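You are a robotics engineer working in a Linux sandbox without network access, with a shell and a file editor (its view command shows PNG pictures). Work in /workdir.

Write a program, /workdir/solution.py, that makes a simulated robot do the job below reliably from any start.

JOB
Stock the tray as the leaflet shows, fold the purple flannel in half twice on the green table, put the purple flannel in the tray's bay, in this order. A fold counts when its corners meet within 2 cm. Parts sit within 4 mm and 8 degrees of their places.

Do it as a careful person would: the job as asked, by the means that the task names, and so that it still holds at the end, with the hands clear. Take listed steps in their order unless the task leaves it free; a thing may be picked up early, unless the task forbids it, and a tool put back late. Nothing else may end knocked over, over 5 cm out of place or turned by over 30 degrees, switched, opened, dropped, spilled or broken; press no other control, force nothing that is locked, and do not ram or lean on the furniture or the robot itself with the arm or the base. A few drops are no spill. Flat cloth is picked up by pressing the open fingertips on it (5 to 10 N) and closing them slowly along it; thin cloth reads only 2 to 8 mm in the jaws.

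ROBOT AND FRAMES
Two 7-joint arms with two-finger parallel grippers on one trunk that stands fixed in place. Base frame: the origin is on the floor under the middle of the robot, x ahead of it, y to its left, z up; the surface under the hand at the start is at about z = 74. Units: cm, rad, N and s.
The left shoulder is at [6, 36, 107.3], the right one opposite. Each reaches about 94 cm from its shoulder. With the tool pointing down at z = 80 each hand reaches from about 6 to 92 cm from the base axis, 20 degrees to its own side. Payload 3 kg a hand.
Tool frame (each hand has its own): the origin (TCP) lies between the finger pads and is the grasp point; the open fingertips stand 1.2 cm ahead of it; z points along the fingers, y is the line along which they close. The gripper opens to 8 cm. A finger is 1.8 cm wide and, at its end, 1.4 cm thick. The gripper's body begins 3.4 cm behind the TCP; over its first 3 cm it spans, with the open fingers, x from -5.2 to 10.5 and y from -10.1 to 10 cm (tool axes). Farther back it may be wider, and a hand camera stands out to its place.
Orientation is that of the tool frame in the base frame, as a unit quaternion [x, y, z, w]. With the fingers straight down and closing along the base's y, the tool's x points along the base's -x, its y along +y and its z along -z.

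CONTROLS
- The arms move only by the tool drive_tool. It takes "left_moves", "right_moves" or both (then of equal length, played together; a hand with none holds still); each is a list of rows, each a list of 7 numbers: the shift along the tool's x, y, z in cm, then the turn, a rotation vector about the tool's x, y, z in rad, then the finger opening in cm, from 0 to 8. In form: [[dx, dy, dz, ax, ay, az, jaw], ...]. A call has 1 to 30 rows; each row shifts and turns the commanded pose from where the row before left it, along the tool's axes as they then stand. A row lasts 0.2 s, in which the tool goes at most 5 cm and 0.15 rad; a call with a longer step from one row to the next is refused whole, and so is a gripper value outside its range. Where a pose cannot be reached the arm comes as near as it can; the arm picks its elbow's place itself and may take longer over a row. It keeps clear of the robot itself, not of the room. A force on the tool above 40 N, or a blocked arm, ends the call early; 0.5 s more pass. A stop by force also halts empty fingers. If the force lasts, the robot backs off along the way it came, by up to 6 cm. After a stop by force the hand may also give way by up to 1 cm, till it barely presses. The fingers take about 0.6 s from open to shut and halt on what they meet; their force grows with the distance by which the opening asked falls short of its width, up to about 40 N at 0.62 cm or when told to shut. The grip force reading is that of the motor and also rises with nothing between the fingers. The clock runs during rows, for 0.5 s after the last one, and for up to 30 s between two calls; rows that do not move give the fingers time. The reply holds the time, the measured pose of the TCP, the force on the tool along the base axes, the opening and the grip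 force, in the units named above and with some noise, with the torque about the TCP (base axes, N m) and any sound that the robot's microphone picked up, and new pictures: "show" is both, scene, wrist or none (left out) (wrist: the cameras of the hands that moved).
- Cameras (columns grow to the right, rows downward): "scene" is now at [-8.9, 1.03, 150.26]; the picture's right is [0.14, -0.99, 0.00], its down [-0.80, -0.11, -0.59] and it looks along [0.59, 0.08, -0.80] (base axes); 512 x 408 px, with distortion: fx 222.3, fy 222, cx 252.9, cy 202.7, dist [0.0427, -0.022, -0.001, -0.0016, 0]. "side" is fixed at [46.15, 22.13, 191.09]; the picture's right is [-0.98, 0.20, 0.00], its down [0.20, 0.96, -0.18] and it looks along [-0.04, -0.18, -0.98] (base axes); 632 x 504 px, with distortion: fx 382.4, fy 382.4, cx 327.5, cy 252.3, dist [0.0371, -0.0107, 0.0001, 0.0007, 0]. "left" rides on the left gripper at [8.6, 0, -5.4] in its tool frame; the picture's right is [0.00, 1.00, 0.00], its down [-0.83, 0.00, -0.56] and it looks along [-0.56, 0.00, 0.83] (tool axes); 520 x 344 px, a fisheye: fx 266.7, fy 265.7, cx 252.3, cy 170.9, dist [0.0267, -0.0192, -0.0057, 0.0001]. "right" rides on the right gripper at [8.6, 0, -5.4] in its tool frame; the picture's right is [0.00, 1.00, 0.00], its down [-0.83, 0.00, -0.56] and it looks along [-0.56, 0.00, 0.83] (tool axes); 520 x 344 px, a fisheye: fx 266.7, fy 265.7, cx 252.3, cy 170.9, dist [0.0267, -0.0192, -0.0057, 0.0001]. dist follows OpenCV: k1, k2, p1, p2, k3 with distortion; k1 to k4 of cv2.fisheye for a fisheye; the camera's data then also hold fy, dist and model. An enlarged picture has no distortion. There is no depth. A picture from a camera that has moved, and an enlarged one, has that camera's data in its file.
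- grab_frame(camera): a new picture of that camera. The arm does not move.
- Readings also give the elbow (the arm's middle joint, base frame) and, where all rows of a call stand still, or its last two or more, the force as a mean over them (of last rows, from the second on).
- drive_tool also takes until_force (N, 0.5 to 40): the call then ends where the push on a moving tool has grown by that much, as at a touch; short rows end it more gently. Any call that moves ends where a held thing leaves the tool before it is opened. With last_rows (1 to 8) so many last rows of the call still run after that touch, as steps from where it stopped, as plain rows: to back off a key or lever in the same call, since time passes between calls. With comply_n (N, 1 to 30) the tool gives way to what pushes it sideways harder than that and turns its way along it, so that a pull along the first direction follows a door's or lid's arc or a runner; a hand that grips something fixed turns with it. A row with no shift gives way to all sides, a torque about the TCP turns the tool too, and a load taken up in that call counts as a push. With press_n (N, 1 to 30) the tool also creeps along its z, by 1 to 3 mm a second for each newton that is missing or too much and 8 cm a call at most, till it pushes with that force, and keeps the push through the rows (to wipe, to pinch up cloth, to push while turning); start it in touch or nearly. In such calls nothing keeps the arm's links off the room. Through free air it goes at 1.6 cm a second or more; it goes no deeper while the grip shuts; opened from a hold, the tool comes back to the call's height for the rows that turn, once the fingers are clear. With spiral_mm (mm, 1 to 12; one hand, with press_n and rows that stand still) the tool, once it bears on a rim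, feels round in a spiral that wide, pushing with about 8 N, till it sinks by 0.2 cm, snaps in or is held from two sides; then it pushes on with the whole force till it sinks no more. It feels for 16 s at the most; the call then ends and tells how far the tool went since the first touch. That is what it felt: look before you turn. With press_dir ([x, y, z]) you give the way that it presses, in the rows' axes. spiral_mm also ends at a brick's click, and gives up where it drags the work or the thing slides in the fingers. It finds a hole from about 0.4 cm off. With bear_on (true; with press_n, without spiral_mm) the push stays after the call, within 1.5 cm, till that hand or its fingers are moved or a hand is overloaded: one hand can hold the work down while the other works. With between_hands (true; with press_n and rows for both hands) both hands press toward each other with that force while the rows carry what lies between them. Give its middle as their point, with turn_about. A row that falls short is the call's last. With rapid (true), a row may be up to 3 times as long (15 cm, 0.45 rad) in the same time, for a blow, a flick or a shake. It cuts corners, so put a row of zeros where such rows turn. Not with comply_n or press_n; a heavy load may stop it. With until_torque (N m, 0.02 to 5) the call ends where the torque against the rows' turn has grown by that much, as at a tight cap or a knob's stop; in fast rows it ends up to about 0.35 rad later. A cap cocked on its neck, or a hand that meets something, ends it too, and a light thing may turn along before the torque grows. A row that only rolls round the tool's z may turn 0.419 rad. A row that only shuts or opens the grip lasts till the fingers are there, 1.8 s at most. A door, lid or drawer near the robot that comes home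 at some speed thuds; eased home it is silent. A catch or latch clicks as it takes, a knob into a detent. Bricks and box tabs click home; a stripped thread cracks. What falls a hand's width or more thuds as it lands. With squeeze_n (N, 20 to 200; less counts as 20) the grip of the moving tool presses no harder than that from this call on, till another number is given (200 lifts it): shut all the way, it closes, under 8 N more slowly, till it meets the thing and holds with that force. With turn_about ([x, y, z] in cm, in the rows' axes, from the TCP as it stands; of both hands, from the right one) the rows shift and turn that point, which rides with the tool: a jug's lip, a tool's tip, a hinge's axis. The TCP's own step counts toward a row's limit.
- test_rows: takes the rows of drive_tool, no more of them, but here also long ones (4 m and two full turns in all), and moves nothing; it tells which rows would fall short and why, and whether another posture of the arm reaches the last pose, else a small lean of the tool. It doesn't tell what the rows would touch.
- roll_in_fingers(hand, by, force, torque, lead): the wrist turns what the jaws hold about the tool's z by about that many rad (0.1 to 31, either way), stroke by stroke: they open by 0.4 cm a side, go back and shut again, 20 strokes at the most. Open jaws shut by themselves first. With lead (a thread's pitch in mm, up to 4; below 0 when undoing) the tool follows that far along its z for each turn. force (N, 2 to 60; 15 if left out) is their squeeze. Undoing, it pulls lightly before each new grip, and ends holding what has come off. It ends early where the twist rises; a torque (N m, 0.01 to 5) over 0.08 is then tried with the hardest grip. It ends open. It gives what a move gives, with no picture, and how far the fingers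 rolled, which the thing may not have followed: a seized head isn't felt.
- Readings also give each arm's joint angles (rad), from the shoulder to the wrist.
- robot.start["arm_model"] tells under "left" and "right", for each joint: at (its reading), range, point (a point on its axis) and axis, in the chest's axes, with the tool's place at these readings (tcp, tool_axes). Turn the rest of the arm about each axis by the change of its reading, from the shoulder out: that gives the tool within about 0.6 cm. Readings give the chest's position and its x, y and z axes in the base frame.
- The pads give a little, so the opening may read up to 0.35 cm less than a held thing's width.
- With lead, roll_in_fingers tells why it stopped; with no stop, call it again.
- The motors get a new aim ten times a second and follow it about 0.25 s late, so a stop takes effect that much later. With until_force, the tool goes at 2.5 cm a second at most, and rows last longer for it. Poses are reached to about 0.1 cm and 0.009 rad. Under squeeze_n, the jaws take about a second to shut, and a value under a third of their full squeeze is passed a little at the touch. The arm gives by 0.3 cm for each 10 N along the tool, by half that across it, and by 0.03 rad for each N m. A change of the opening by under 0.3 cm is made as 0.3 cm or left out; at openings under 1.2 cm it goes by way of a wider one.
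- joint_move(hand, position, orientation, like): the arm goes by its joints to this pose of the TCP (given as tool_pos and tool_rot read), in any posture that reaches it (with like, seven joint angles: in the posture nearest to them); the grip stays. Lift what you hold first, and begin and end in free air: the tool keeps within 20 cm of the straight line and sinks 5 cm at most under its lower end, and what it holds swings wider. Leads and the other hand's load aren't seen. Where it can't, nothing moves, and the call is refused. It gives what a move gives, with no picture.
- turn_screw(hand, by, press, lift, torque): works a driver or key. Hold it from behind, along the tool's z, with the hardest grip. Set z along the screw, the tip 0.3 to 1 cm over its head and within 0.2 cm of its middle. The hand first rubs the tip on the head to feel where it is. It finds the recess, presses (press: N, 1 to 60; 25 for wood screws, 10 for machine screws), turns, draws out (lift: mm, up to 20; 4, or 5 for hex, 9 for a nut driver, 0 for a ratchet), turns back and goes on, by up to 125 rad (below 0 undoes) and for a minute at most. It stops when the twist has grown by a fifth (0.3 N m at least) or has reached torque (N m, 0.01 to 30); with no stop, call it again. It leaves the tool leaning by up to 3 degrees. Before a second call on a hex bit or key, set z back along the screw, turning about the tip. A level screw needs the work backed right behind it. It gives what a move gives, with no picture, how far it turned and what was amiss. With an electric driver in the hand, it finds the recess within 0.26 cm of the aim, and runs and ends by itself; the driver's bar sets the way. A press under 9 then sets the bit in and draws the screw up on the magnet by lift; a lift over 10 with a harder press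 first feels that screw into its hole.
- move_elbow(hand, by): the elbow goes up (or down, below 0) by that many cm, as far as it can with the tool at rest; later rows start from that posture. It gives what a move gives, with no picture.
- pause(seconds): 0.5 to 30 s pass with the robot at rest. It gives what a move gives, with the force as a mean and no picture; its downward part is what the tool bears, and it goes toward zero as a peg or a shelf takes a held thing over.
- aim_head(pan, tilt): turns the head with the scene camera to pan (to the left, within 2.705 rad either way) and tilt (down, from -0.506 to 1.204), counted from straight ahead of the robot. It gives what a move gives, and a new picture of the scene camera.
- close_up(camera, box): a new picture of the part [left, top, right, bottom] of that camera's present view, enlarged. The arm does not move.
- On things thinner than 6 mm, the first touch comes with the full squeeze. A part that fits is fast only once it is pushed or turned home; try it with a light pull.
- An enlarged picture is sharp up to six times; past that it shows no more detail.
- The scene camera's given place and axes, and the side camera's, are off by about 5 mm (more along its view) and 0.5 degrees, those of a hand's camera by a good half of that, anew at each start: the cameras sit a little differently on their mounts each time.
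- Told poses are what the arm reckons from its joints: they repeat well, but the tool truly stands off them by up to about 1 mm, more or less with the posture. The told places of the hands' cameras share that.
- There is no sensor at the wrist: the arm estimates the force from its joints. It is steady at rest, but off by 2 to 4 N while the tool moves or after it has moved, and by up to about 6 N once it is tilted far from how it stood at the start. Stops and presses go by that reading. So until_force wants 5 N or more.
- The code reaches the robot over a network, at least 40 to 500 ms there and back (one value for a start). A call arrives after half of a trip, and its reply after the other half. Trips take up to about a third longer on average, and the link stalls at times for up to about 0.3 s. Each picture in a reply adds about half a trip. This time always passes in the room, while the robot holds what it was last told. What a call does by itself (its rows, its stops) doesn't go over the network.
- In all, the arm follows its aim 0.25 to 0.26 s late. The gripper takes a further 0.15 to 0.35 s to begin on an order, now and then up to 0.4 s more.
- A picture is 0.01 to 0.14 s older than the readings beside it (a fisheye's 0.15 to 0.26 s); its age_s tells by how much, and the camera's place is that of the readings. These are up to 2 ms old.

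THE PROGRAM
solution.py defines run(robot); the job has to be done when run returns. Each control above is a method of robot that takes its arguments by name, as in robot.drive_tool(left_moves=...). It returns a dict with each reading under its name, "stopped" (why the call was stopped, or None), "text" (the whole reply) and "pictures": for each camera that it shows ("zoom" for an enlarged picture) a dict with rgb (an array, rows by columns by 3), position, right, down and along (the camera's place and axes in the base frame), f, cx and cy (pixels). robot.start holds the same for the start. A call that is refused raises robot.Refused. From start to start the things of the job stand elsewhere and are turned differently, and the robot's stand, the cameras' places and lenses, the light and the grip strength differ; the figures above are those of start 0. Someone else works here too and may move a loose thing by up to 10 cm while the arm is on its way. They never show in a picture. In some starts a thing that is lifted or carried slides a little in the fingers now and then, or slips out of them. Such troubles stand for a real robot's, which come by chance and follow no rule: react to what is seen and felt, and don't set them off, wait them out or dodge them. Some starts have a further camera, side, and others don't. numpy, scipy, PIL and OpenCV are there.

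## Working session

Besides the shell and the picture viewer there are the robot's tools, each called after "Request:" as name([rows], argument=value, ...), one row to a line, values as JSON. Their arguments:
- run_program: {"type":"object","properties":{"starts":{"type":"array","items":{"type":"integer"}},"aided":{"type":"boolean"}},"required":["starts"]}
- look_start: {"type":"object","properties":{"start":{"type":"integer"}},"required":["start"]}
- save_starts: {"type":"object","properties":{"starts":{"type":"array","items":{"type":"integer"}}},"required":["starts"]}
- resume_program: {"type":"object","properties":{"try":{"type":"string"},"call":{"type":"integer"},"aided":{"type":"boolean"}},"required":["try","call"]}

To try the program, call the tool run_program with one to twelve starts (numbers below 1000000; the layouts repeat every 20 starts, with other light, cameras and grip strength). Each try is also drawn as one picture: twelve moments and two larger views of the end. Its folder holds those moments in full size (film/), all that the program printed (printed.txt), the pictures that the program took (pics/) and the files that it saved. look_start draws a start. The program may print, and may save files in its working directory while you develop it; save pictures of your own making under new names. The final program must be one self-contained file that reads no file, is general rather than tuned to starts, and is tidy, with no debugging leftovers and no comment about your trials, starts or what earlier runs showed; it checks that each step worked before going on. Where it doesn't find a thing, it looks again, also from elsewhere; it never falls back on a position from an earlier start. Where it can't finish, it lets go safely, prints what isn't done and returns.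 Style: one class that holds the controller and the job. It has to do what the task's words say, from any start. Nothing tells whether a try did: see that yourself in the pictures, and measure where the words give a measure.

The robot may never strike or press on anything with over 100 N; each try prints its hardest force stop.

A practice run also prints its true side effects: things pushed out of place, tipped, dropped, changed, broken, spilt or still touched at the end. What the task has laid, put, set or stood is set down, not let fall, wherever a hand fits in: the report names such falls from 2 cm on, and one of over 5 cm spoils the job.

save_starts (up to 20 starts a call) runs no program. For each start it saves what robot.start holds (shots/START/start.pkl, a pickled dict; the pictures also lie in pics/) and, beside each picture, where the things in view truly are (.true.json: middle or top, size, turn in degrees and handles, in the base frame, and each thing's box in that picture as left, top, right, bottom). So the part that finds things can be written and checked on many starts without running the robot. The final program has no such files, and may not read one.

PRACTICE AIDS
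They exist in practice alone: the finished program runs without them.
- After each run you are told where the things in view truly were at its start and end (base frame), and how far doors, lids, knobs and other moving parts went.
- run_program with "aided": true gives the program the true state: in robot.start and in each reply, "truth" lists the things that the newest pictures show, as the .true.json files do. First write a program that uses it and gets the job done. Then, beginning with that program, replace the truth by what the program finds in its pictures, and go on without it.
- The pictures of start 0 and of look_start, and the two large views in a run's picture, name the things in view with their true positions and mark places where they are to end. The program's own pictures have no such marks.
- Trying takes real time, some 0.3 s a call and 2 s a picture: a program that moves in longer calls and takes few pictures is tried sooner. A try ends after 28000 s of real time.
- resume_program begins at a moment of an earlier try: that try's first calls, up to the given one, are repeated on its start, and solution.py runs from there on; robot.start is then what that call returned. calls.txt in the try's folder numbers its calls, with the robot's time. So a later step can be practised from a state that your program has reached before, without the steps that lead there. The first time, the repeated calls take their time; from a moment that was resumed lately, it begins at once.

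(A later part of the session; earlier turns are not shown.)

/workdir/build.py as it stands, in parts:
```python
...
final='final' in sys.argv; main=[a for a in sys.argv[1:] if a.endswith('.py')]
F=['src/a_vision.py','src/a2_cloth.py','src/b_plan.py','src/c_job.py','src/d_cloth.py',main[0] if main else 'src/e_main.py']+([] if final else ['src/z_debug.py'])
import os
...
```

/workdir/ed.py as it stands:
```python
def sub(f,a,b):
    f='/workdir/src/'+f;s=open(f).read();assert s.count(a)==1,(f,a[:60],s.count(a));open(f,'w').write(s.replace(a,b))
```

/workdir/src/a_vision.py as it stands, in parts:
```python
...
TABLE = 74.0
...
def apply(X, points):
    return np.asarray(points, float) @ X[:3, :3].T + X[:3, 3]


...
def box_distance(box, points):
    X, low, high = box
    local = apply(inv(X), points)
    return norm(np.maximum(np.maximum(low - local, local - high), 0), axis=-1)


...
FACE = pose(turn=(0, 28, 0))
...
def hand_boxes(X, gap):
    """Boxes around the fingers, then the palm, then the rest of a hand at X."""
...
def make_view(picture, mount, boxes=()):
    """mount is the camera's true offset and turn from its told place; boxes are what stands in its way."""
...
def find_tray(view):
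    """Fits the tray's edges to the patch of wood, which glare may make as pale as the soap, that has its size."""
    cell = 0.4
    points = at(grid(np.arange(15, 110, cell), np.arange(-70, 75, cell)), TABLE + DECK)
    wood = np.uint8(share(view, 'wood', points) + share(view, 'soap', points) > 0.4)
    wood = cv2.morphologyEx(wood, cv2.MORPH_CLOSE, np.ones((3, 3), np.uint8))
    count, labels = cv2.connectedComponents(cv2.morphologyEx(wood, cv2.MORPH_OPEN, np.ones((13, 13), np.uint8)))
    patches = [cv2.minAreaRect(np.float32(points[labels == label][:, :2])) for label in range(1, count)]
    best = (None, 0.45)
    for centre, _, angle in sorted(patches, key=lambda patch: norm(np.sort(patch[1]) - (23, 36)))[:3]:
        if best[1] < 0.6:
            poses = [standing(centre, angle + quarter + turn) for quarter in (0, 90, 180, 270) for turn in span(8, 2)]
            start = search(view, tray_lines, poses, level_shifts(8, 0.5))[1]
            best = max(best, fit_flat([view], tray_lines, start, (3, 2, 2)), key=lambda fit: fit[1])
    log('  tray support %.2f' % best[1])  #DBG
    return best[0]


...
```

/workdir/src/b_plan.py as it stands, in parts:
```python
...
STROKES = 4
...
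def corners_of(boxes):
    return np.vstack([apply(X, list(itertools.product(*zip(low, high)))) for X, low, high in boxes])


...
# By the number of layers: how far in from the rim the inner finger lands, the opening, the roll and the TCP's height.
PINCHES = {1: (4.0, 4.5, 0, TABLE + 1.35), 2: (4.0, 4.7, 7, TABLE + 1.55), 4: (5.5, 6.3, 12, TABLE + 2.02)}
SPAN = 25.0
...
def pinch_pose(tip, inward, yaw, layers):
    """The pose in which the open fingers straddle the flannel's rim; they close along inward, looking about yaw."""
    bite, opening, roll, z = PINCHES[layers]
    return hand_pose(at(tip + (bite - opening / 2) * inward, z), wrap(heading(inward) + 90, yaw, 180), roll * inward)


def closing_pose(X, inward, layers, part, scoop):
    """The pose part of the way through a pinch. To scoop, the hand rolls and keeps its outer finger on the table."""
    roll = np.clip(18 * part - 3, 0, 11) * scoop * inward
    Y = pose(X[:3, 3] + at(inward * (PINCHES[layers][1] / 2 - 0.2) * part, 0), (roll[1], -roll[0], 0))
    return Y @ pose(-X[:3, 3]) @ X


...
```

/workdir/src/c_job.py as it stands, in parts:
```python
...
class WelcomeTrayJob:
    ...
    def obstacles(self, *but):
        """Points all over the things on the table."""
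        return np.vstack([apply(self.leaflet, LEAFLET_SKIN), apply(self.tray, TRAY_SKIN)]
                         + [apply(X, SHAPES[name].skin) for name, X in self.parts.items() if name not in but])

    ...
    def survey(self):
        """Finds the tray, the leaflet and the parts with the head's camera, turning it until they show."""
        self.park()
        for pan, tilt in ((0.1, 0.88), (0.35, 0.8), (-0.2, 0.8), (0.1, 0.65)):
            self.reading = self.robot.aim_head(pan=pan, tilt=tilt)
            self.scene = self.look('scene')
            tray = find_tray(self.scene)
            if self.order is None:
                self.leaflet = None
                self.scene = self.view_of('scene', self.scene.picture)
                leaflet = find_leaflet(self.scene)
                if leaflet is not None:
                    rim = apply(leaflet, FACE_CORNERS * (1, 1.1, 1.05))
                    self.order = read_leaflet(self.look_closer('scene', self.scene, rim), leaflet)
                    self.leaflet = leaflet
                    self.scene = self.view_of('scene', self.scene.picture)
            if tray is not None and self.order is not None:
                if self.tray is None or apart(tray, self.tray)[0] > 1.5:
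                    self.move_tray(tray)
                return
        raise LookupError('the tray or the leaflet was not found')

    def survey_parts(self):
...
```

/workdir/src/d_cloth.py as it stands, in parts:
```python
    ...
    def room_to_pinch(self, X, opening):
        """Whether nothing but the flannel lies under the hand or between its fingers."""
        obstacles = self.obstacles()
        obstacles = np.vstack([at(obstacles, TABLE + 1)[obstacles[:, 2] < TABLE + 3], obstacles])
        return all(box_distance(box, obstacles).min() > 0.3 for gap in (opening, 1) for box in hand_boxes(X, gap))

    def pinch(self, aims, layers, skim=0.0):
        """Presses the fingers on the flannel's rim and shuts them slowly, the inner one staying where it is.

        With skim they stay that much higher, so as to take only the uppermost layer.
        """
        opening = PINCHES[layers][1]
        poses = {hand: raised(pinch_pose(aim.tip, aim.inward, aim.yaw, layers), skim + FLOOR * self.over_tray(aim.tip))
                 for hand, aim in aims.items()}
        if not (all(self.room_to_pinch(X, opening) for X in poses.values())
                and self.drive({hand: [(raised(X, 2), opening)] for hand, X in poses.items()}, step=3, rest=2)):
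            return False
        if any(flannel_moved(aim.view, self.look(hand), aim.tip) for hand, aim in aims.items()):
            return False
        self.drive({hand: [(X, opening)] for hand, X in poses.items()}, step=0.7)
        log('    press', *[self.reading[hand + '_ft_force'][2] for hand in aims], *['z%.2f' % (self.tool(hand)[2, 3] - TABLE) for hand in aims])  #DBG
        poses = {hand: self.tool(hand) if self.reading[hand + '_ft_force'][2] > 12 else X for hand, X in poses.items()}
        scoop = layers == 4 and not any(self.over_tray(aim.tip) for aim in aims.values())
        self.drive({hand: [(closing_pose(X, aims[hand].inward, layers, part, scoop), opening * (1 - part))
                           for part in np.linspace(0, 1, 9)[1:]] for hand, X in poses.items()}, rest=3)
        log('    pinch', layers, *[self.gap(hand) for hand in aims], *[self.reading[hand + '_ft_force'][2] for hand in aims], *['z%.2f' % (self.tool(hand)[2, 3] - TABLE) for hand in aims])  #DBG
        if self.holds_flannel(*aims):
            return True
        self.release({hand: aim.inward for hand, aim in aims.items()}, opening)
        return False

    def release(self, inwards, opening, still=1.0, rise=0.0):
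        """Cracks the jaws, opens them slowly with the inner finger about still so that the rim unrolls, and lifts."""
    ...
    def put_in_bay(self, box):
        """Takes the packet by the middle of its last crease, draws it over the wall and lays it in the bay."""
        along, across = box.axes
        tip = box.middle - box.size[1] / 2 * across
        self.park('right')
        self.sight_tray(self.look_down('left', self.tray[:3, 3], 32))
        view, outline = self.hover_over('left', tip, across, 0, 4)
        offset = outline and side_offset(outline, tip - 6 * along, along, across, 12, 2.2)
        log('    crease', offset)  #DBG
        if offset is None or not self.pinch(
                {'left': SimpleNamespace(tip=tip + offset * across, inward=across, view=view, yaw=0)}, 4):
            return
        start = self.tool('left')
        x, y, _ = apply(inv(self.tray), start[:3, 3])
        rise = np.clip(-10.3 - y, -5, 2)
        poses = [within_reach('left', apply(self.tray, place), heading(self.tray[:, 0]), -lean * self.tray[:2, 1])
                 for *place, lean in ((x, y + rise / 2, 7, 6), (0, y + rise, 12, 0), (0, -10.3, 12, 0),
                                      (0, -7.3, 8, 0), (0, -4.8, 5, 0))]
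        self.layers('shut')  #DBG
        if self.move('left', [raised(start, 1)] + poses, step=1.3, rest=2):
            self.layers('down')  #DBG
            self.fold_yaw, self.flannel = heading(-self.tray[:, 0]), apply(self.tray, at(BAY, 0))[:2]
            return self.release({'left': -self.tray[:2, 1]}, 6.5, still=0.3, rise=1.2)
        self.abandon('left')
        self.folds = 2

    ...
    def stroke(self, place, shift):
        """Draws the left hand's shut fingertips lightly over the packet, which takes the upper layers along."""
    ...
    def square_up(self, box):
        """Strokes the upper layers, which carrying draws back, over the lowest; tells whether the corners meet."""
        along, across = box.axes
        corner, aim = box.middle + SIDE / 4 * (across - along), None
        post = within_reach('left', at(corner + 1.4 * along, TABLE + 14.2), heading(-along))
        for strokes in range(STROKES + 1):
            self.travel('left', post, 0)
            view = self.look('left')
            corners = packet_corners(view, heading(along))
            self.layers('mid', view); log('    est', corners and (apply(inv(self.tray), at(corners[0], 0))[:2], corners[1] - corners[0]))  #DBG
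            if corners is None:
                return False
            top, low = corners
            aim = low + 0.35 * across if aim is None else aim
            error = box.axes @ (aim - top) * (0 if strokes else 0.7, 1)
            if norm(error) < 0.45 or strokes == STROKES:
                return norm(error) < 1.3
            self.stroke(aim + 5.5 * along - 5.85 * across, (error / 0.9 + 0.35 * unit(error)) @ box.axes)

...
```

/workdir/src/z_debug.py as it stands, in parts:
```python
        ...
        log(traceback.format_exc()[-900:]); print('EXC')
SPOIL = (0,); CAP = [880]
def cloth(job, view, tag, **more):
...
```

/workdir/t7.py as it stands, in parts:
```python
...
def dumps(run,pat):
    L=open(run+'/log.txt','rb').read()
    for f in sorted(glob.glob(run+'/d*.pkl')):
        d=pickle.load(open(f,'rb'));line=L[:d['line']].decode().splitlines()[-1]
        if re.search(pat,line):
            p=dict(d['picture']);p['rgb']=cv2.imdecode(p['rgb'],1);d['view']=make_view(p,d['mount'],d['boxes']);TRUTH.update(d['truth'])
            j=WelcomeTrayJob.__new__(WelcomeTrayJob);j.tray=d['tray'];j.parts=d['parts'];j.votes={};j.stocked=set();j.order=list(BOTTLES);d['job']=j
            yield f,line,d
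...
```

```bash
cd /workdir; python3 - <<'EOF'
from ed import sub
sub('a_vision.py','if best[1] < 0.6:','if best[1] < 0.75:')
sub('c_job.py','''                return
        raise LookupError('the tray or the leaflet was not found')''','''                return
        if self.tray is None or self.order is None:
            raise LookupError('the tray or the leaflet was not found')''')
sub('b_plan.py','4: (5.5, 6.3, 12, TABLE + 2.02)','4: (7.0, 7.8, 9.7, TABLE + 2.02)')
sub('d_cloth.py',"[2] > 12 else X","[2] > 9.5 else X")
sub('d_cloth.py',"for part in np.linspace(0, 1, 9)[1:]] for hand","for part in np.linspace(0, 1, 11 if scoop else 9)[1:]] for hand")
sub('d_cloth.py','''        rise = np.clip(-10.3 - y, -5, 2)
''','''        rise = np.clip(-13 - y, -5, 2.5)
''')
sub('d_cloth.py','''((x, y + rise / 2, 7, 6), (0, y + rise, 12, 0), (0, -10.3, 12, 0),
                                      (0, -7.3, 8, 0), (0, -4.8, 5, 0))]''','''((x, y + rise / 2, 6.5, 6), (0, y + rise, 9, 0), (0, -13, 9, 0),
                                      (0, -9.4, 6.8, 0), (0, -6.5, 5, 0))]''')
sub('d_cloth.py',"self.release({'left': -self.tray[:2, 1]}, 6.5, still=0.3, rise=1.2)","self.release({'left': -self.tray[:2, 1]}, 7.8, still=0.3, rise=1.2)")
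sub('d_cloth.py',"aim = low + 0.35 * across if","aim = low - 0.55 * across if")
sub('d_cloth.py','''            if norm(error) < 0.45 or strokes == STROKES:
                return norm(error) < 1.3''','''            if norm(error) < 0.75 or strokes == STROKES:
                return norm(error) < 1.3''')
sub('d_cloth.py',"self.stroke(aim + 5.5 * along - 5.85 * across,","self.stroke(aim + 5.5 * along - 5 * across,")
sub('z_debug.py',"CAP = [880]","CAP = [840]")
EOF
python3 build.py; cat > t60.py <<'EOF'
exec(open('t7.py').read().split("if __name__")[0])
import json
def load(f):
    p=json.load(open(f[:-4]+'.json')); p['rgb']=cv2.imread(f)[...,::-1]; p['position']=np.array(p['position']); return p
import time;t=time.time();print(find_tray(make_view(load('runs/043_start160/pics/005_scene.png'),np.zeros(6)))[:2,3],time.time()-t)
# clearances of the deeper pinch beside the tray
f,line,d=next(dumps('runs/043_start154','@mid'));j=d['job'];j.leaflet=d['boxes'][-1][0]@inv(FACE)
tip=apply(j.tray,(0,-27.8,0))[:2];inw=-j.tray[:2,1]
X=pinch_pose(tip,inw,0,4);print(j.room_to_pinch(X,7.8))
for part in np.linspace(0,1,11):
    Y=closing_pose(X,inw,4,part,True);g=max(7.8*(1-part),1.3)
    B=hand_boxes(Y,g);print('%.1f'%part,corners_of(B[:2])[:,2].min().round(2),corners_of(B[6:])[:,2].min().round(2),min(box_distance(b,j.obstacles()).min() for b in B).round(1))
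EOF
python3 t60.py
```

```text
2176 lines
  tray support 0.92
[55.42 17.16] 2.493558645248413
True
0.0 73.93 77.65 2.4
0.1 73.99 77.65 2.8
0.2 74.01 77.54 3.1
0.3 73.96 77.21 3.3
0.4 73.93 76.87 3.6
0.5 73.93 76.53 3.8
0.6 73.96 76.2 4.0
0.7 74.0 75.86 4.2
0.8 74.09 75.6 4.4
0.9 74.14 75.6 4.7
1.0 74.14 75.6 5.1
```

Request:
run_program(starts=[186,187,188,189,190,191,192,193,195,197,198,199], aided=true)

```text
start 186: the program ran to its end; ended at 722 s after 308 calls; force stops 0; side effects: none; picture: runs/045_start186/film.png
truly, at the start (base frame, cm): little green bottle middle [43.8, 15.6, 78.0], turned 133.0 degrees; little pink bottle middle [43.4, 50.2, 78.0], turned -17.0 degrees; little black bottle middle [45.4, 57.9, 78.0], turned 121.0 degrees; little yellow bottle middle [42.5, 38.5, 78.0], turned -16.0 degrees; blue tumbler middle [39.0, 27.2, 78.0], turned -111.0 degrees; soap dish middle [52.8, 7.6, 75.0], turned -112.0 degrees; guest soap middle [41.6, 1.8, 75.2], turned -121.0 degrees; purple flannel middle [54.8, -29.4, 75.6], its own corners [[49.4, -26.8, 74.3], [51.0, -42.8, 74.4], [57.0, -39.6, 74.3], [64.0, -19.9, 74.3]], 39% lying open; green table top [73.4, 5.0, 74.0], turned -90.0 degrees; tray's bay top [60.4, 24.8, 74.6], turned -90.0 degrees; welcome tray middle [60.4, 32.0, 75.4], turned -90.0 degrees
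truly, at the end (base frame, cm): little green bottle middle [68.6, 47.3, 78.6], turned -90.0 degrees; little pink bottle middle [63.2, 47.1, 78.6], turned -92.0 degrees; little black bottle middle [57.8, 47.2, 78.6], turned -89.0 degrees; little yellow bottle middle [52.4, 47.1, 78.6], turned -92.0 degrees; blue tumbler middle [65.7, 40.1, 78.6], turned -139.0 degrees; soap dish middle [55.4, 40.2, 75.6], turned -90.0 degrees; guest soap middle [55.4, 40.1, 76.3], turned -90.0 degrees; purple flannel middle [60.3, 23.9, 76.0], its own corners [[67.3, 16.9, 76.3], [67.5, 17.7, 77.7], [67.9, 17.1, 74.9], [66.4, 17.1, 75.6]], 25% lying open; green table top [73.4, 5.0, 74.0], turned -90.0 degrees; tray's bay top [60.4, 24.8, 74.6], turned -90.0 degrees
The tray is stocked and holds the folded flannel.

start 187: the program ran to its end; ended at 760 s after 329 calls; force stops 0; side effects: none; picture: runs/045_start187/film.png
truly, at the start (base frame, cm): little green bottle middle [35.5, 39.3, 78.0], turned 28.0 degrees; little pink bottle middle [41.4, 25.4, 78.0], turned 18.0 degrees; little black bottle middle [40.9, 16.5, 78.0], turned -74.0 degrees; little yellow bottle middle [42.7, 30.8, 78.0], turned 151.0 degrees; blue tumbler middle [40.9, 8.7, 78.0], turned -91.0 degrees; soap dish middle [44.1, 39.2, 75.0], turned 12.0 degrees; guest soap middle [51.8, -0.3, 75.2], turned -179.0 degrees; purple flannel middle [57.9, -29.1, 75.8], its own corners [[55.1, -24.2, 74.3], [47.0, -37.5, 74.4], [53.2, -37.9, 77.8], [71.0, -26.7, 74.3]], 37% lying open; green table top [73.4, 0.0, 74.0], turned -90.0 degrees; tray's bay top [60.4, 19.8, 74.6], turned -90.0 degrees; welcome tray middle [60.4, 27.0, 75.4], turned -90.0 degrees
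truly, at the end (base frame, cm): little green bottle middle [68.6, 42.2, 78.6], turned -89.0 degrees; little pink bottle middle [63.2, 42.1, 78.6], turned -92.0 degrees; little black bottle middle [57.7, 42.1, 78.6], turned -90.0 degrees; little yellow bottle middle [52.4, 42.2, 78.6], turned -89.0 degrees; blue tumbler middle [65.6, 35.2, 78.6], turned -63.0 degrees; soap dish middle [55.5, 35.1, 75.6], turned 91.0 degrees; guest soap middle [55.4, 35.2, 76.3], turned -88.0 degrees; purple flannel middle [60.3, 19.0, 76.0], its own corners [[67.5, 12.3, 75.3], [66.8, 11.9, 75.0], [67.9, 13.0, 77.0], [67.1, 11.8, 76.8]], 26% lying open; green table top [73.4, 0.0, 74.0], turned -90.0 degrees; tray's bay top [60.4, 19.8, 74.6], turned -90.0 degrees
The tray is stocked and holds the folded flannel.

start 188: the program ran to its end; ended at 657 s after 274 calls; force stops 0; side effects: none; picture: runs/045_start188/film.png
truly, at the start (base frame, cm): little green bottle middle [46.2, 22.8, 78.0], turned -93.0 degrees; little pink bottle middle [41.4, 25.8, 78.0], turned -86.0 degrees; little black bottle middle [46.0, 35.7, 78.0], turned 0.0 degrees; little yellow bottle middle [43.6, 0.6, 78.0], turned -10.0 degrees; blue tumbler middle [41.8, 10.5, 78.0], turned -17.0 degrees; soap dish middle [45.1, -9.2, 75.0], turned -90.0 degrees; guest soap middle [50.9, -24.7, 75.2], turned -153.0 degrees; purple flannel middle [53.4, -37.8, 75.6], its own corners [[51.1, -32.6, 74.3], [41.1, -44.6, 74.4], [47.4, -44.0, 74.9], [66.2, -37.4, 74.4]], 37% lying open; green table top [73.4, -10.0, 74.0], turned -90.0 degrees; tray's bay top [60.4, 9.8, 74.6], turned -90.0 degrees; welcome tray middle [60.4, 17.0, 75.4], turned -90.0 degrees; leaflet middle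 [91.5, 24.9, 87.3], turned -85.0 degrees
truly, at the end (base frame, cm): little green bottle middle [68.6, 32.3, 78.6], turned -88.0 degrees; little pink bottle middle [63.2, 32.2, 78.6], turned -93.0 degrees; little black bottle middle [57.7, 32.3, 78.6], turned -91.0 degrees; little yellow bottle middle [52.3, 32.2, 78.6], turned -91.0 degrees; blue tumbler middle [65.6, 25.1, 78.6], turned 13.0 degrees; soap dish middle [55.5, 25.2, 75.6], turned -90.0 degrees; guest soap middle [55.5, 25.2, 76.3], turned -88.0 degrees; purple flannel middle [59.5, 8.6, 76.1], its own corners [[66.5, 1.8, 74.9], [67.1, 2.2, 76.6], [65.6, 1.3, 76.0], [66.0, 1.9, 75.6]], 24% lying open; green table top [73.4, -10.0, 74.0], turned -90.0 degrees; tray's bay top [60.4, 9.8, 74.6], turned -90.0 degrees
The tray is stocked and holds the folded flannel.

start 189: the program ran to its end; ended at 599 s after 274 calls; force stops 0; side effects: none; picture: runs/045_start189/film.png
truly, at the start (base frame, cm): little green bottle middle [55.3, 47.7, 78.0], turned 178.0 degrees; little pink bottle middle [49.8, 19.7, 78.0], turned -100.0 degrees; little black bottle middle [45.7, 12.5, 78.0], turned -35.0 degrees; little yellow bottle middle [42.7, 39.5, 78.0], turned -11.0 degrees; blue tumbler middle [45.2, 30.8, 78.0], turned 169.0 degrees; soap dish middle [46.4, 1.0, 75.0], turned 106.0 degrees; guest soap middle [48.4, -9.3, 75.2], turned 105.0 degrees; purple flannel middle [62.0, -33.9, 75.8], its own corners [[58.8, -29.4, 74.3], [51.1, -43.1, 74.4], [58.0, -41.5, 77.9], [75.5, -30.2, 74.3]], 38% lying open; green table top [78.4, -5.0, 74.0], turned -90.0 degrees; tray's bay top [65.4, 14.9, 74.6], turned -90.0 degrees; welcome tray middle [65.4, 22.0, 75.4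], turned -90.0 degrees; leaflet middle [92.3, 20.4, 87.3], turned -86.0 degrees
truly, at the end (base frame, cm): little green bottle middle [73.6, 37.3, 78.6], turned -89.0 degrees; little pink bottle middle [68.2, 37.2, 78.6], turned -90.0 degrees; little black bottle middle [62.7, 37.2, 78.6], turned -91.0 degrees; little yellow bottle middle [57.4, 37.1, 78.6], turned -91.0 degrees; blue tumbler middle [70.7, 30.1, 78.6], turned 138.0 degrees; soap dish middle [60.5, 30.2, 75.6], turned 90.0 degrees; guest soap middle [60.5, 30.1, 76.3], turned 91.0 degrees; purple flannel middle [65.5, 14.3, 76.0], its own corners [[71.4, 7.2, 74.9], [72.0, 7.4, 77.7], [72.1, 6.4, 76.3], [71.0, 6.7, 75.5]], 26% lying open; green table top [78.4, -5.0, 74.0], turned -90.0 degrees; tray's bay top [65.4, 14.9, 74.6], turned -90.0 degrees
The tray is stocked and holds the folded flannel.

start 190: the program ran to its end; ended at 581 s after 301 calls; force stops 1, the hardest at 40 N; side effects: none; picture: runs/045_start190/film.png
truly, at the start (base frame, cm): little green bottle middle [49.0, 60.7, 78.0], turned 80.0 degrees; little pink bottle middle [46.5, 55.5, 78.0], turned 176.0 degrees; little black bottle middle [42.5, 32.6, 78.0], turned -27.0 degrees; little yellow bottle middle [45.8, 42.8, 78.0], turned 30.0 degrees; blue tumbler middle [41.7, 23.0, 78.0], turned 93.0 degrees; soap dish middle [40.0, 11.6, 75.0], turned -92.0 degrees; guest soap middle [52.8, -13.4, 75.2], turned 47.0 degrees; purple flannel middle [62.4, -35.1, 75.8], its own corners [[58.3, -30.5, 74.3], [53.1, -46.2, 74.4], [62.0, -42.3, 75.1], [74.0, -28.7, 74.3]], 39% lying open; green table top [73.4, 0.0, 74.0], turned -90.0 degrees; tray's bay top [60.4, 19.8, 74.6], turned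 -90.0 degrees; welcome tray middle [60.4, 27.0, 75.4], turned -90.0 degrees; leaflet middle [91.5, 41.0, 87.3], turned -74.0 degrees
truly, at the end (base frame, cm): little green bottle middle [68.6, 42.2, 78.6], turned -88.0 degrees; little pink bottle middle [63.1, 42.2, 78.6], turned -87.0 degrees; little black bottle middle [57.7, 42.2, 78.6], turned -91.0 degrees; little yellow bottle middle [52.4, 42.2, 78.6], turned -90.0 degrees; blue tumbler middle [65.6, 35.2, 78.6], turned 121.0 degrees; soap dish middle [55.5, 35.2, 75.6], turned -90.0 degrees; guest soap middle [55.5, 35.2, 76.3], turned 91.0 degrees; purple flannel middle [60.6, 18.9, 75.9], its own corners [[68.5, 12.6, 76.5], [68.6, 11.0, 76.3], [67.9, 13.3, 74.9], [66.4, 13.5, 74.9]], 28% lying open; green table top [73.4, 0.0, 74.0], turned -90.0 degrees; tray's bay top [60.4, 19.8, 74.6], turned -90.0 degrees
The tray is stocked and holds the folded flannel.

start 191: the program ran to its end; ended at 664 s after 328 calls; force stops 0; side effects: none; picture: runs/045_start191/film.png
truly, at the start (base frame, cm): little green bottle middle [44.9, 22.7, 78.0], turned 7.0 degrees; little pink bottle middle [49.2, 13.4, 78.0], turned -25.0 degrees; little black bottle middle [60.4, 38.5, 78.0], turned 171.0 degrees; little yellow bottle middle [46.2, 42.9, 78.0], turned -2.0 degrees; blue tumbler middle [48.2, 2.9, 78.0], turned -83.0 degrees; soap dish middle [50.8, -16.4, 75.0], turned -113.0 degrees; guest soap middle [62.7, -13.5, 75.2], turned -11.0 degrees; purple flannel middle [62.2, -43.1, 75.7], its own corners [[59.9, -38.1, 74.3], [50.5, -51.3, 74.4], [57.7, -52.2, 74.8], [75.0, -40.9, 74.3]], 38% lying open; green table top [78.4, -10.0, 74.0], turned -90.0 degrees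; tray's bay top [65.4, 9.8, 74.6], turned -90.0 degrees; welcome tray middle [65.4, 17.0, 75.4], turned -90.0 degrees; leaflet middle [95.6, 12.0, 87.3], turned -91.0 degrees
truly, at the end (base frame, cm): little green bottle middle [73.5, 32.2, 78.6], turned -89.0 degrees; little pink bottle middle [68.2, 32.2, 78.6], turned -92.0 degrees; little black bottle middle [62.7, 32.2, 78.6], turned -92.0 degrees; little yellow bottle middle [57.4, 32.1, 78.6], turned -92.0 degrees; blue tumbler middle [70.7, 25.2, 78.6], turned -55.0 degrees; soap dish middle [60.5, 25.2, 75.6], turned -91.0 degrees; guest soap middle [60.5, 25.1, 76.3], turned 91.0 degrees; purple flannel middle [65.0, 8.5, 76.0], its own corners [[72.3, 2.5, 75.5], [72.0, 2.2, 75.0], [72.3, 1.8, 77.4], [71.5, 0.9, 76.6]], 26% lying open; green table top [78.4, -10.0, 74.0], turned -90.0 degrees; tray's bay top [65.4, 9.8, 74.6], turned -90.0 degrees
The tray is stocked and holds the folded flannel.

start 192: the program ran to its end; ended at 545 s after 274 calls; force stops 0; side effects: none; picture: runs/045_start192/film.png
truly, at the start (base frame, cm): little green bottle middle [41.5, 38.8, 78.0], turned 155.0 degrees; little pink bottle middle [41.8, 9.8, 78.0], turned -150.0 degrees; little black bottle middle [40.8, 0.4, 78.0], turned 94.0 degrees; little yellow bottle middle [52.8, 40.6, 78.0], turned 172.0 degrees; blue tumbler middle [43.2, 20.5, 78.0], turned -122.0 degrees; soap dish middle [39.8, -13.9, 75.0], turned -149.0 degrees; guest soap middle [49.6, -14.4, 75.2], turned 79.0 degrees; purple flannel middle [65.1, -36.4, 75.7], its own corners [[60.9, -32.4, 74.3], [57.9, -48.5, 74.4], [63.8, -46.1, 74.9], [75.4, -30.3, 74.4]], 37% lying open; green table top [73.4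, -10.0, 74.0], turned -90.0 degrees; tray's bay top [60.4, 9.8, 74.6], turned -90.0 degrees; welcome tray middle [60.4, 17.0, 75.4], turned -90.0 degrees; leaflet middle [87.5, 9.4, 87.3], turned -88.0 degrees
truly, at the end (base frame, cm): little green bottle middle [68.6, 32.1, 78.6], turned -90.0 degrees; little pink bottle middle [63.2, 32.1, 78.6], turned -89.0 degrees; little black bottle middle [57.8, 32.2, 78.6], turned -90.0 degrees; little yellow bottle middle [52.4, 32.2, 78.6], turned -88.0 degrees; blue tumbler middle [65.7, 25.1, 78.6], turned -156.0 degrees; soap dish middle [55.5, 25.2, 75.6], turned -90.0 degrees; guest soap middle [55.4, 25.1, 76.3], turned 91.0 degrees; purple flannel middle [60.3, 8.7, 76.0], its own corners [[67.4, 1.9, 74.9], [66.9, 2.2, 76.8], [67.3, 1.7, 75.9], [66.9, 1.5, 75.3]], 26% lying open; green table top [73.4, -10.0, 74.0], turned -90.0 degrees; tray's bay top [60.4, 9.8, 74.6], turned -90.0 degrees
The tray is stocked and holds the folded flannel.

start 193: the program ran to its end; ended at 838 s after 379 calls; force stops 0; side effects: none; picture: runs/045_start193/film.png
truly, at the start (base frame, cm): little green bottle middle [34.5, 20.2, 78.0], turned 48.0 degrees; little pink bottle middle [28.9, 37.5, 78.0], turned 54.0 degrees; little black bottle middle [33.5, 28.9, 78.0], turned 93.0 degrees; little yellow bottle middle [25.7, 12.7, 78.0], turned -107.0 degrees; blue tumbler middle [32.2, 12.6, 78.0], turned -75.0 degrees; soap dish middle [31.2, -0.2, 75.0], turned 92.0 degrees; guest soap middle [40.6, -8.3, 75.2], turned 162.0 degrees; purple flannel middle [49.8, -33.7, 75.6], its own corners [[46.5, -28.9, 74.3], [39.0, -42.8, 74.4], [45.6, -43.3, 74.6], [63.2, -29.9, 74.3]], 40%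 lying open; green table top [63.4, -5.0, 74.0], turned -90.0 degrees; tray's bay top [50.4, 14.8, 74.6], turned -90.0 degrees; welcome tray middle [50.4, 22.0, 75.4], turned -90.0 degrees; leaflet middle [83.4, 26.3, 87.3], turned -95.0 degrees
truly, at the end (base frame, cm): little green bottle middle [58.6, 37.3, 78.6], turned -88.0 degrees; little pink bottle middle [53.2, 37.2, 78.6], turned -87.0 degrees; little black bottle middle [47.8, 37.3, 78.6], turned -89.0 degrees; little yellow bottle middle [42.4, 37.2, 78.6], turned -91.0 degrees; blue tumbler middle [55.6, 30.2, 78.6], turned -104.0 degrees; soap dish middle [45.5, 30.2, 75.6], turned 90.0 degrees; guest soap middle [45.3, 30.0, 76.3], turned -88.0 degrees; purple flannel middle [50.6, 13.9, 75.9], its own corners [[56.9, 6.8, 74.9], [57.2, 6.7, 75.9], [57.1, 6.2, 76.7], [57.2, 7.0, 77.1]], 25% lying open; green table top [63.4, -5.0, 74.0], turned -90.0 degrees; tray's bay top [50.4, 14.8, 74.6], turned -90.0 degrees
The tray is stocked and holds the folded flannel.

start 195: the program ran to its end; ended at 873 s after 362 calls; force stops 0; side effects: none; picture: runs/045_start195/film.png
truly, at the start (base frame, cm): little green bottle middle [43.4, 38.5, 78.0], turned -68.0 degrees; little pink bottle middle [36.0, 20.3, 78.0], turned 125.0 degrees; little black bottle middle [35.2, -7.0, 78.0], turned 99.0 degrees; little yellow bottle middle [36.7, 42.7, 78.0], turned -166.0 degrees; blue tumbler middle [38.0, 7.5, 78.0], turned -135.0 degrees; soap dish middle [37.8, -34.0, 75.0], turned -170.0 degrees; guest soap middle [54.3, -12.7, 75.2], turned -31.0 degrees; purple flannel middle [50.9, -41.7, 75.7], its own corners [[48.4, -35.9, 74.3], [38.5, -48.8, 74.4], [45.2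, -49.9, 74.9], [63.7, -41.3, 74.3]], 37% lying open; green table top [68.4, -15.0, 74.0], turned -90.0 degrees; tray's bay top [55.4, 4.9, 74.6], turned -90.0 degrees; welcome tray middle [55.4, 12.0, 75.4], turned -90.0 degrees; leaflet middle [86.4, 11.1, 87.3], turned -103.0 degrees
truly, at the end (base frame, cm): little green bottle middle [63.4, 27.2, 78.6], turned -90.0 degrees; little pink bottle middle [58.2, 27.3, 78.6], turned -88.0 degrees; little black bottle middle [52.6, 27.1, 78.6], turned -99.0 degrees; little yellow bottle middle [47.4, 27.2, 78.6], turned -87.0 degrees; blue tumbler middle [60.6, 20.2, 78.6], turned -79.0 degrees; soap dish middle [50.5, 20.2, 75.6], turned -90.0 degrees; guest soap middle [50.6, 19.8, 76.3], turned 90.0 degrees; purple flannel middle [45.0, -28.3, 74.6], its own corners [[38.9, -43.1, 74.3], [40.2, -43.3, 74.8], [37.7, -14.7, 76.3], [36.9, -14.4, 74.3]], 51% lying open; green table top [68.4, -15.0, 74.0], turned -90.0 degrees; tray's bay top [55.4, 4.8, 74.6], turned -90.0 degrees
Stopped: late
Not in its place: the soap, the folded flannel

start 197: the program ran to its end; ended at 515 s after 263 calls; force stops 0; side effects: none; picture: runs/045_start197/film.png
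truly, at the start (base frame, cm): little green bottle middle [51.0, 51.1, 78.0], turned 87.0 degrees; little pink bottle middle [61.5, -8.4, 78.0], turned -116.0 degrees; little black bottle middle [44.9, 22.3, 78.0], turned 69.0 degrees; little yellow bottle middle [42.5, 50.9, 78.0], turned 15.0 degrees; blue tumbler middle [48.6, -20.7, 78.0], turned 77.0 degrees; soap dish middle [42.4, 10.2, 75.0], turned -164.0 degrees; guest soap middle [38.8, 0.3, 75.2], turned 16.0 degrees; purple flannel middle [52.8, -32.1, 75.7], its own corners [[47.9, -29.3, 74.3], [48.2, -45.4, 74.4], [54.5, -42.1, 74.8], [62.6, -22.4, 74.3]], 38% lying open; green table top [73.4, -5.0, 74.0], turned -90.0 degrees; tray's bay top [60.4, 14.9, 74.6], turned -90.0 degrees; welcome tray middle [60.4, 22.0, 75.4], turned -90.0 degrees
truly, at the end (base frame, cm): little green bottle middle [68.6, 37.1, 78.6], turned -89.0 degrees; little pink bottle middle [63.1, 37.3, 78.6], turned -92.0 degrees; little black bottle middle [57.8, 37.3, 78.6], turned -89.0 degrees; little yellow bottle middle [52.4, 37.1, 78.6], turned -91.0 degrees; blue tumbler middle [65.5, 30.3, 78.6], turned 135.0 degrees; soap dish middle [55.4, 30.2, 75.6], turned 90.0 degrees; guest soap middle [55.5, 30.1, 76.3], turned 93.0 degrees; purple flannel middle [60.0, 14.1, 76.0], its own corners [[67.8, 7.2, 76.2], [67.0, 8.2, 77.4], [66.2, 7.7, 74.9], [67.1, 7.0, 75.0]], 27% lying open; green table top [73.4, -5.0, 74.0], turned -90.0 degrees; tray's bay top [60.4, 14.9, 74.6], turned -90.0 degrees
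The tray is stocked and holds the folded flannel.

start 198: the program ran to its end; ended at 646 s after 316 calls; force stops 0; side effects: none; picture: runs/045_start198/film.png
truly, at the start (base frame, cm): little green bottle middle [40.8, 52.5, 78.0], turned 133.0 degrees; little pink bottle middle [50.4, 0.5, 78.0], turned -60.0 degrees; little black bottle middle [35.7, 40.7, 78.0], turned -48.0 degrees; little yellow bottle middle [32.1, 34.9, 78.0], turned -175.0 degrees; blue tumbler middle [38.8, 26.2, 78.0], turned -99.0 degrees; soap dish middle [33.9, 11.9, 75.0], turned -89.0 degrees; guest soap middle [37.1, -10.5, 75.2], turned 75.0 degrees; purple flannel middle [54.7, -32.0, 75.5], its own corners [[49.8, -28.6, 74.3], [50.5, -45.6, 74.4], [54.8, -41.8, 74.8], [65.3, -23.3, 74.3]], 39% lying open; green table top [68.4, 0.0, 74.0], turned -90.0 degrees; tray's bay top [55.4, 19.8, 74.6], turned -90.0 degrees; welcome tray middle [55.4, 27.0, 75.4], turned -90.0 degrees; leaflet middle [80.7, 25.6, 87.3], turned -95.0 degrees
truly, at the end (base frame, cm): little green bottle middle [63.6, 42.1, 78.6], turned -90.0 degrees; little pink bottle middle [58.2, 42.1, 78.6], turned -92.0 degrees; little black bottle middle [52.8, 42.2, 78.6], turned -89.0 degrees; little yellow bottle middle [47.4, 42.3, 78.6], turned -89.0 degrees; blue tumbler middle [60.6, 35.1, 78.6], turned -67.0 degrees; soap dish middle [50.4, 35.3, 75.6], turned -90.0 degrees; guest soap middle [50.4, 35.0, 76.3], turned 91.0 degrees; purple flannel middle [54.8, 19.5, 76.0], its own corners [[61.2, 12.8, 75.5], [62.2, 13.5, 75.5], [63.0, 13.3, 76.4], [62.2, 13.3, 74.9]], 25% lying open; green table top [68.4, 0.0, 74.0], turned -90.0 degrees; tray's bay top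 [55.4, 19.8, 74.6], turned -90.0 degrees
The tray is stocked and holds the folded flannel.

start 199: the program ran to its end; ended at 736 s after 365 calls; force stops 1, the hardest at 40 N; side effects: none; picture: runs/045_start199/film.png
truly, at the start (base frame, cm): little green bottle middle [46.3, 31.5, 78.0], turned 82.0 degrees; little pink bottle middle [56.0, 46.0, 78.0], turned 150.0 degrees; little black bottle middle [43.0, 45.0, 78.0], turned 141.0 degrees; little yellow bottle middle [40.8, 22.1, 78.0], turned 45.0 degrees; blue tumbler middle [40.8, 13.8, 78.0], turned 114.0 degrees; soap dish middle [46.3, -11.8, 75.0], turned 123.0 degrees; guest soap middle [57.0, -3.7, 75.2], turned -114.0 degrees; purple flannel middle [58.2, -38.4, 75.6], its own corners [[54.1, -34.9, 74.3], [51.7, -50.6, 74.4], [56.5, -48.5, 74.9], [70.0, -31.2, 74.3]], 38% lying open; green table top [73.4, -5.0, 74.0], turned -90.0 degrees; tray's bay top [60.4, 14.9, 74.6], turned -90.0 degrees; welcome tray middle [60.4, 22.0, 75.4], turned -90.0 degrees; leaflet middle [96.7, 19.7, 87.3], turned -101.0 degrees
truly, at the end (base frame, cm): little green bottle middle [51.4, 17.4, 75.9], turned -180.0 degrees; little pink bottle middle [63.2, 37.1, 78.6], turned -89.0 degrees; little black bottle middle [57.8, 37.3, 78.6], turned -88.0 degrees; little yellow bottle middle [52.2, 37.1, 78.6], turned -92.0 degrees; blue tumbler middle [65.6, 30.2, 78.6], turned 146.0 degrees; soap dish middle [55.4, 30.2, 75.6], turned 90.0 degrees; guest soap middle [55.4, 30.2, 76.3], turned -88.0 degrees; purple flannel middle [60.3, 13.3, 76.0], its own corners [[66.7, 6.7, 75.1], [66.4, 4.9, 75.0], [66.9, 6.0, 76.7], [65.1, 6.2, 75.1]], 26% lying open; green table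 top [73.4, -5.0, 74.0], turned -90.0 degrees; tray's bay top [60.4, 14.8, 74.6], turned -90.0 degrees
Not in its place: the green bottle
```

```bash
cd /workdir; for r in runs/045_*; do echo == $r; grep -E "@|STROKE|pinch 4|est |force on the tool|GAP" $r/log.txt | sed -E 's/see open [0-9.]+ own \[\[.*\]\]/see/' | cut -c1-130; done
```

```text
== runs/045_start186
  see GAP 1.46
  see GAP 1.53
  see GAP 1.48
    pinch 4 1.41 4.0 z2.08
  @shut   G1.50 [7.1,-43.3,0.3] [[-1.4,0.3,0.6],[-0.2,-0.6,1.2],[-0.2,0.2,2.8]]
  @down   G1.50 [7.4,-14.9,0.9] [[-1.5,0.0,0.7],[-0.6,-0.2,1.4],[-0.5,0.6,2.8]]
  see GAP 1.50
  @mid    G1.50 [7.4,-14.9,0.9] [[-1.5,0.0,0.7],[-0.6,-0.2,1.4],[-0.4,0.6,2.8]]
    est (array([  7.29, -14.41]), array([ 0.04, -0.95]))
== runs/045_start187
  see GAP 0.95
  see GAP 1.36
  see GAP 1.52
    pinch 4 1.5 6.6 z2.06
  @shut   G1.25 [6.9,-44.1,0.4] [[0.3,0.1,0.4],[0.1,-0.0,2.2],[0.6,1.1,2.3]]
  @down   G1.63 [6.2,-15.4,1.0] [[0.7,0.4,0.3],[0.2,-0.0,1.8],[1.1,1.2,2.0]]
  see GAP 1.56
  @mid    G1.56 [6.2,-15.4,1.0] [[0.7,0.4,0.3],[0.3,-0.1,1.8],[1.1,1.1,2.0]]
    est (array([  7.35, -14.27]), array([ 0.08, -1.3 ]))
== runs/045_start188
  see GAP 1.28
  see GAP 1.56
  see GAP 1.70
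    pinch 4 1.34 4.4 z2.18
  @shut   G1.70 [6.6,-44.4,0.3] [[-0.6,0.4,0.7],[-1.1,-0.4,1.0],[0.1,0.8,1.7]]
  @down   G1.63 [6.0,-15.3,0.9] [[-0.5,0.2,0.6],[-0.9,-0.4,1.1],[0.3,0.7,1.6]]
  see GAP 2.05
  @mid    G2.05 [6.0,-15.3,0.9] [[-0.5,0.2,0.6],[-0.9,-0.4,1.1],[0.6,1.0,1.6]]
    est (array([  6.64, -14.23]), array([ 0.1 , -1.35]))
  STROKE [0.1, -1.2]
  @mid    G1.75 [6.0,-15.3,0.9] [[-0.5,0.1,0.7],[-0.9,-0.5,1.1],[0.6,0.4,1.7]]
    est (array([  6.65, -14.91]), array([ 0.05, -0.75]))
== runs/045_start189
  see GAP 1.50
  see GAP 1.02
  see GAP 1.00
    pinch 4 1.5 4.1 z2.22
  @shut   G0.92 [6.5,-42.9,0.3] [[-0.6,-0.7,0.5],[0.2,-0.8,1.5],[-0.5,-0.5,2.8]]
  @down   G1.22 [5.9,-15.0,0.9] [[-0.5,-0.5,0.6],[0.6,-0.8,1.4],[0.5,0.2,2.8]]
  see GAP 1.22
  @mid    G1.22 [5.9,-15.0,0.9] [[-0.4,-0.5,0.6],[0.7,-0.8,1.4],[0.6,0.2,2.8]]
    est (array([  6.82, -14.84]), array([-0.  , -0.95]))
== runs/045_start190
  see GAP 0.99
  STOP stopped in row 4 (right hand): the force on the tool passed its limit at 40 N (the readings are from after the
  see GAP 1.43
  see GAP 1.63
    pinch 4 1.6 5.7 z2.22
  @shut   G1.63 [6.1,-43.3,0.3] [[0.9,-0.1,0.3],[0.4,-1.3,2.4],[0.1,0.3,2.1]]
  @down   G2.06 [5.7,-13.6,0.9] [[1.3,-0.0,0.0],[1.3,-1.6,2.2],[1.1,-0.1,2.1]]
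  see GAP 2.14
  @mid    G2.14 [5.7,-13.6,0.9] [[1.4,-0.0,0.0],[1.3,-1.7,2.1],[1.2,-0.1,2.1]]
    est (array([  6.86, -13.83]), array([ 1.15, -1.46]))
  STROKE [1.1, -1.3]
  @mid    G3.33 [5.8,-13.6,0.9] [[1.5,-0.2,0.0],[2.2,-2.5,1.4],[2.1,-0.9,1.6]]
    est (array([  7.68, -14.77]), array([ 0.2 , -1.44]))
== runs/045_start191
  see GAP 1.03
  see GAP 1.52
  see GAP 1.61
    pinch 4 1.46 5.7 z2.15
  @shut   G1.57 [7.1,-43.4,0.3] [[0.0,0.0,0.6],[-0.7,-1.0,1.9],[0.0,0.4,2.4]]
  @down   G1.86 [6.5,-14.7,1.0] [[0.3,0.3,0.5],[-0.4,-1.0,1.8],[0.7,0.5,2.3]]
  see GAP 1.78
  @mid    G1.78 [6.5,-14.7,1.0] [[0.3,0.3,0.5],[-0.4,-0.9,1.8],[0.7,0.5,2.2]]
    est (array([  7.36, -14.32]), array([-0.41, -1.54]))
  STROKE [-0.4, -1.4]
  @mid    G1.79 [6.5,-14.8,1.0] [[0.3,0.3,0.5],[-0.5,-1.3,1.6],[0.3,-0.4,2.4]]
    est (array([  6.94, -15.4 ]), array([ 0.05, -0.9 ]))
== runs/045_start192
  see GAP 1.30
  see GAP 0.92
  see GAP 0.78
    pinch 4 1.46 3.7 z2.18
  @shut   G0.72 [6.0,-44.5,0.3] [[-0.6,-0.4,0.1],[-0.1,-0.6,0.9],[-0.5,-0.2,1.8]]
  @down   G0.71 [6.9,-15.2,0.9] [[-0.5,-0.4,0.4],[-0.1,-0.2,1.0],[-0.6,0.3,1.9]]
  see GAP 0.70
  @mid    G0.70 [6.9,-15.2,0.9] [[-0.5,-0.4,0.4],[-0.1,-0.2,1.0],[-0.5,0.3,1.9]]
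    est (array([  6.44, -14.87]), array([ 0.01, -0.8 ]))
== runs/045_start193
  see GAP 0.67
  see GAP 1.00
  see GAP 1.30
    pinch 4 1.35 6.3 z2.07
  @shut   G1.22 [5.4,-44.8,0.3] [[0.3,0.1,1.1],[0.4,-0.3,2.0],[0.6,0.9,2.1]]
  @down   G1.10 [6.2,-15.3,0.9] [[0.3,-0.2,1.0],[0.2,-0.6,1.8],[0.1,0.5,2.0]]
  see GAP 1.20
  @mid    G1.20 [6.2,-15.3,0.9] [[0.3,-0.2,1.0],[0.2,-0.6,1.8],[0.2,0.6,2.0]]
    est (array([  6.33, -14.59]), array([-0. , -1.4]))
  STROKE [0.0, -1.3]
  @mid    G0.81 [6.2,-15.4,0.9] [[0.3,-0.1,1.0],[0.2,-0.6,1.8],[0.3,0.2,2.2]]
    est (array([  6.41, -15.2 ]), array([ 0.  , -0.85]))
== runs/045_start195
== runs/045_start197
  see GAP 1.64
  see GAP 1.27
  see GAP 1.35
    pinch 4 1.54 4.9 z2.12
  @shut   G1.42 [6.4,-43.0,0.3] [[0.5,-1.0,0.0],[1.1,-0.9,1.5],[-0.0,-0.1,2.6]]
  @down   G1.68 [5.7,-14.4,0.9] [[0.9,-0.7,0.1],[1.6,-0.5,1.3],[0.7,0.5,2.5]]
  see GAP 1.68
  @mid    G1.68 [5.7,-14.3,0.9] [[0.9,-0.7,0.1],[1.6,-0.5,1.3],[0.8,0.5,2.5]]
    est (array([  6.59, -13.99]), array([ 0.06, -1.15]))
== runs/045_start198
  see GAP 2.12
  see GAP 1.55
  see GAP 1.61
    pinch 4 1.38 6.6 z2.14
  @shut   G1.50 [7.0,-43.4,0.3] [[-1.5,-0.1,0.9],[-1.1,-0.2,1.4],[-0.4,-0.1,2.6]]
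  @down   G1.77 [6.7,-13.9,0.9] [[-1.0,-0.5,0.6],[0.0,0.2,0.6],[0.7,-0.0,1.6]]
  see GAP 1.87
  @mid    G1.87 [6.7,-13.8,0.9] [[-1.0,-0.5,0.6],[0.0,0.2,0.6],[0.8,-0.0,1.5]]
    est (array([  7.1 , -13.94]), array([ 0.02, -0.35]))
== runs/045_start199
  STOP stopped in row 8 (left hand): the force on the tool passed its limit at 40 N (the readings are from after the 
  see GAP 0.71
  see GAP 1.53
  see GAP 1.70
    pinch 4 1.4 4.4 z2.18
  @shut   G1.70 [4.8,-44.5,0.3] [[0.9,-0.2,0.3],[0.7,-1.2,0.5],[0.7,0.5,1.9]]
  @down   G2.08 [4.6,-15.8,1.2] [[1.3,0.8,0.1],[1.3,-0.5,0.0],[1.7,1.2,1.5]]
  see GAP 2.08
  @mid    G2.08 [4.6,-15.8,1.2] [[1.3,0.7,0.1],[1.3,-0.5,0.0],[1.7,1.2,1.5]]
    est (array([  6.2 , -14.68]), array([ 0.04, -1.85]))
  STROKE [0.0, -1.8]
  @mid    G1.84 [4.5,-15.9,1.1] [[1.6,0.5,0.0],[1.3,-1.3,-0.1],[1.8,-0.2,1.6]]
    est (array([  6.24, -16.19]), array([-0.06, -1.2 ]))
```

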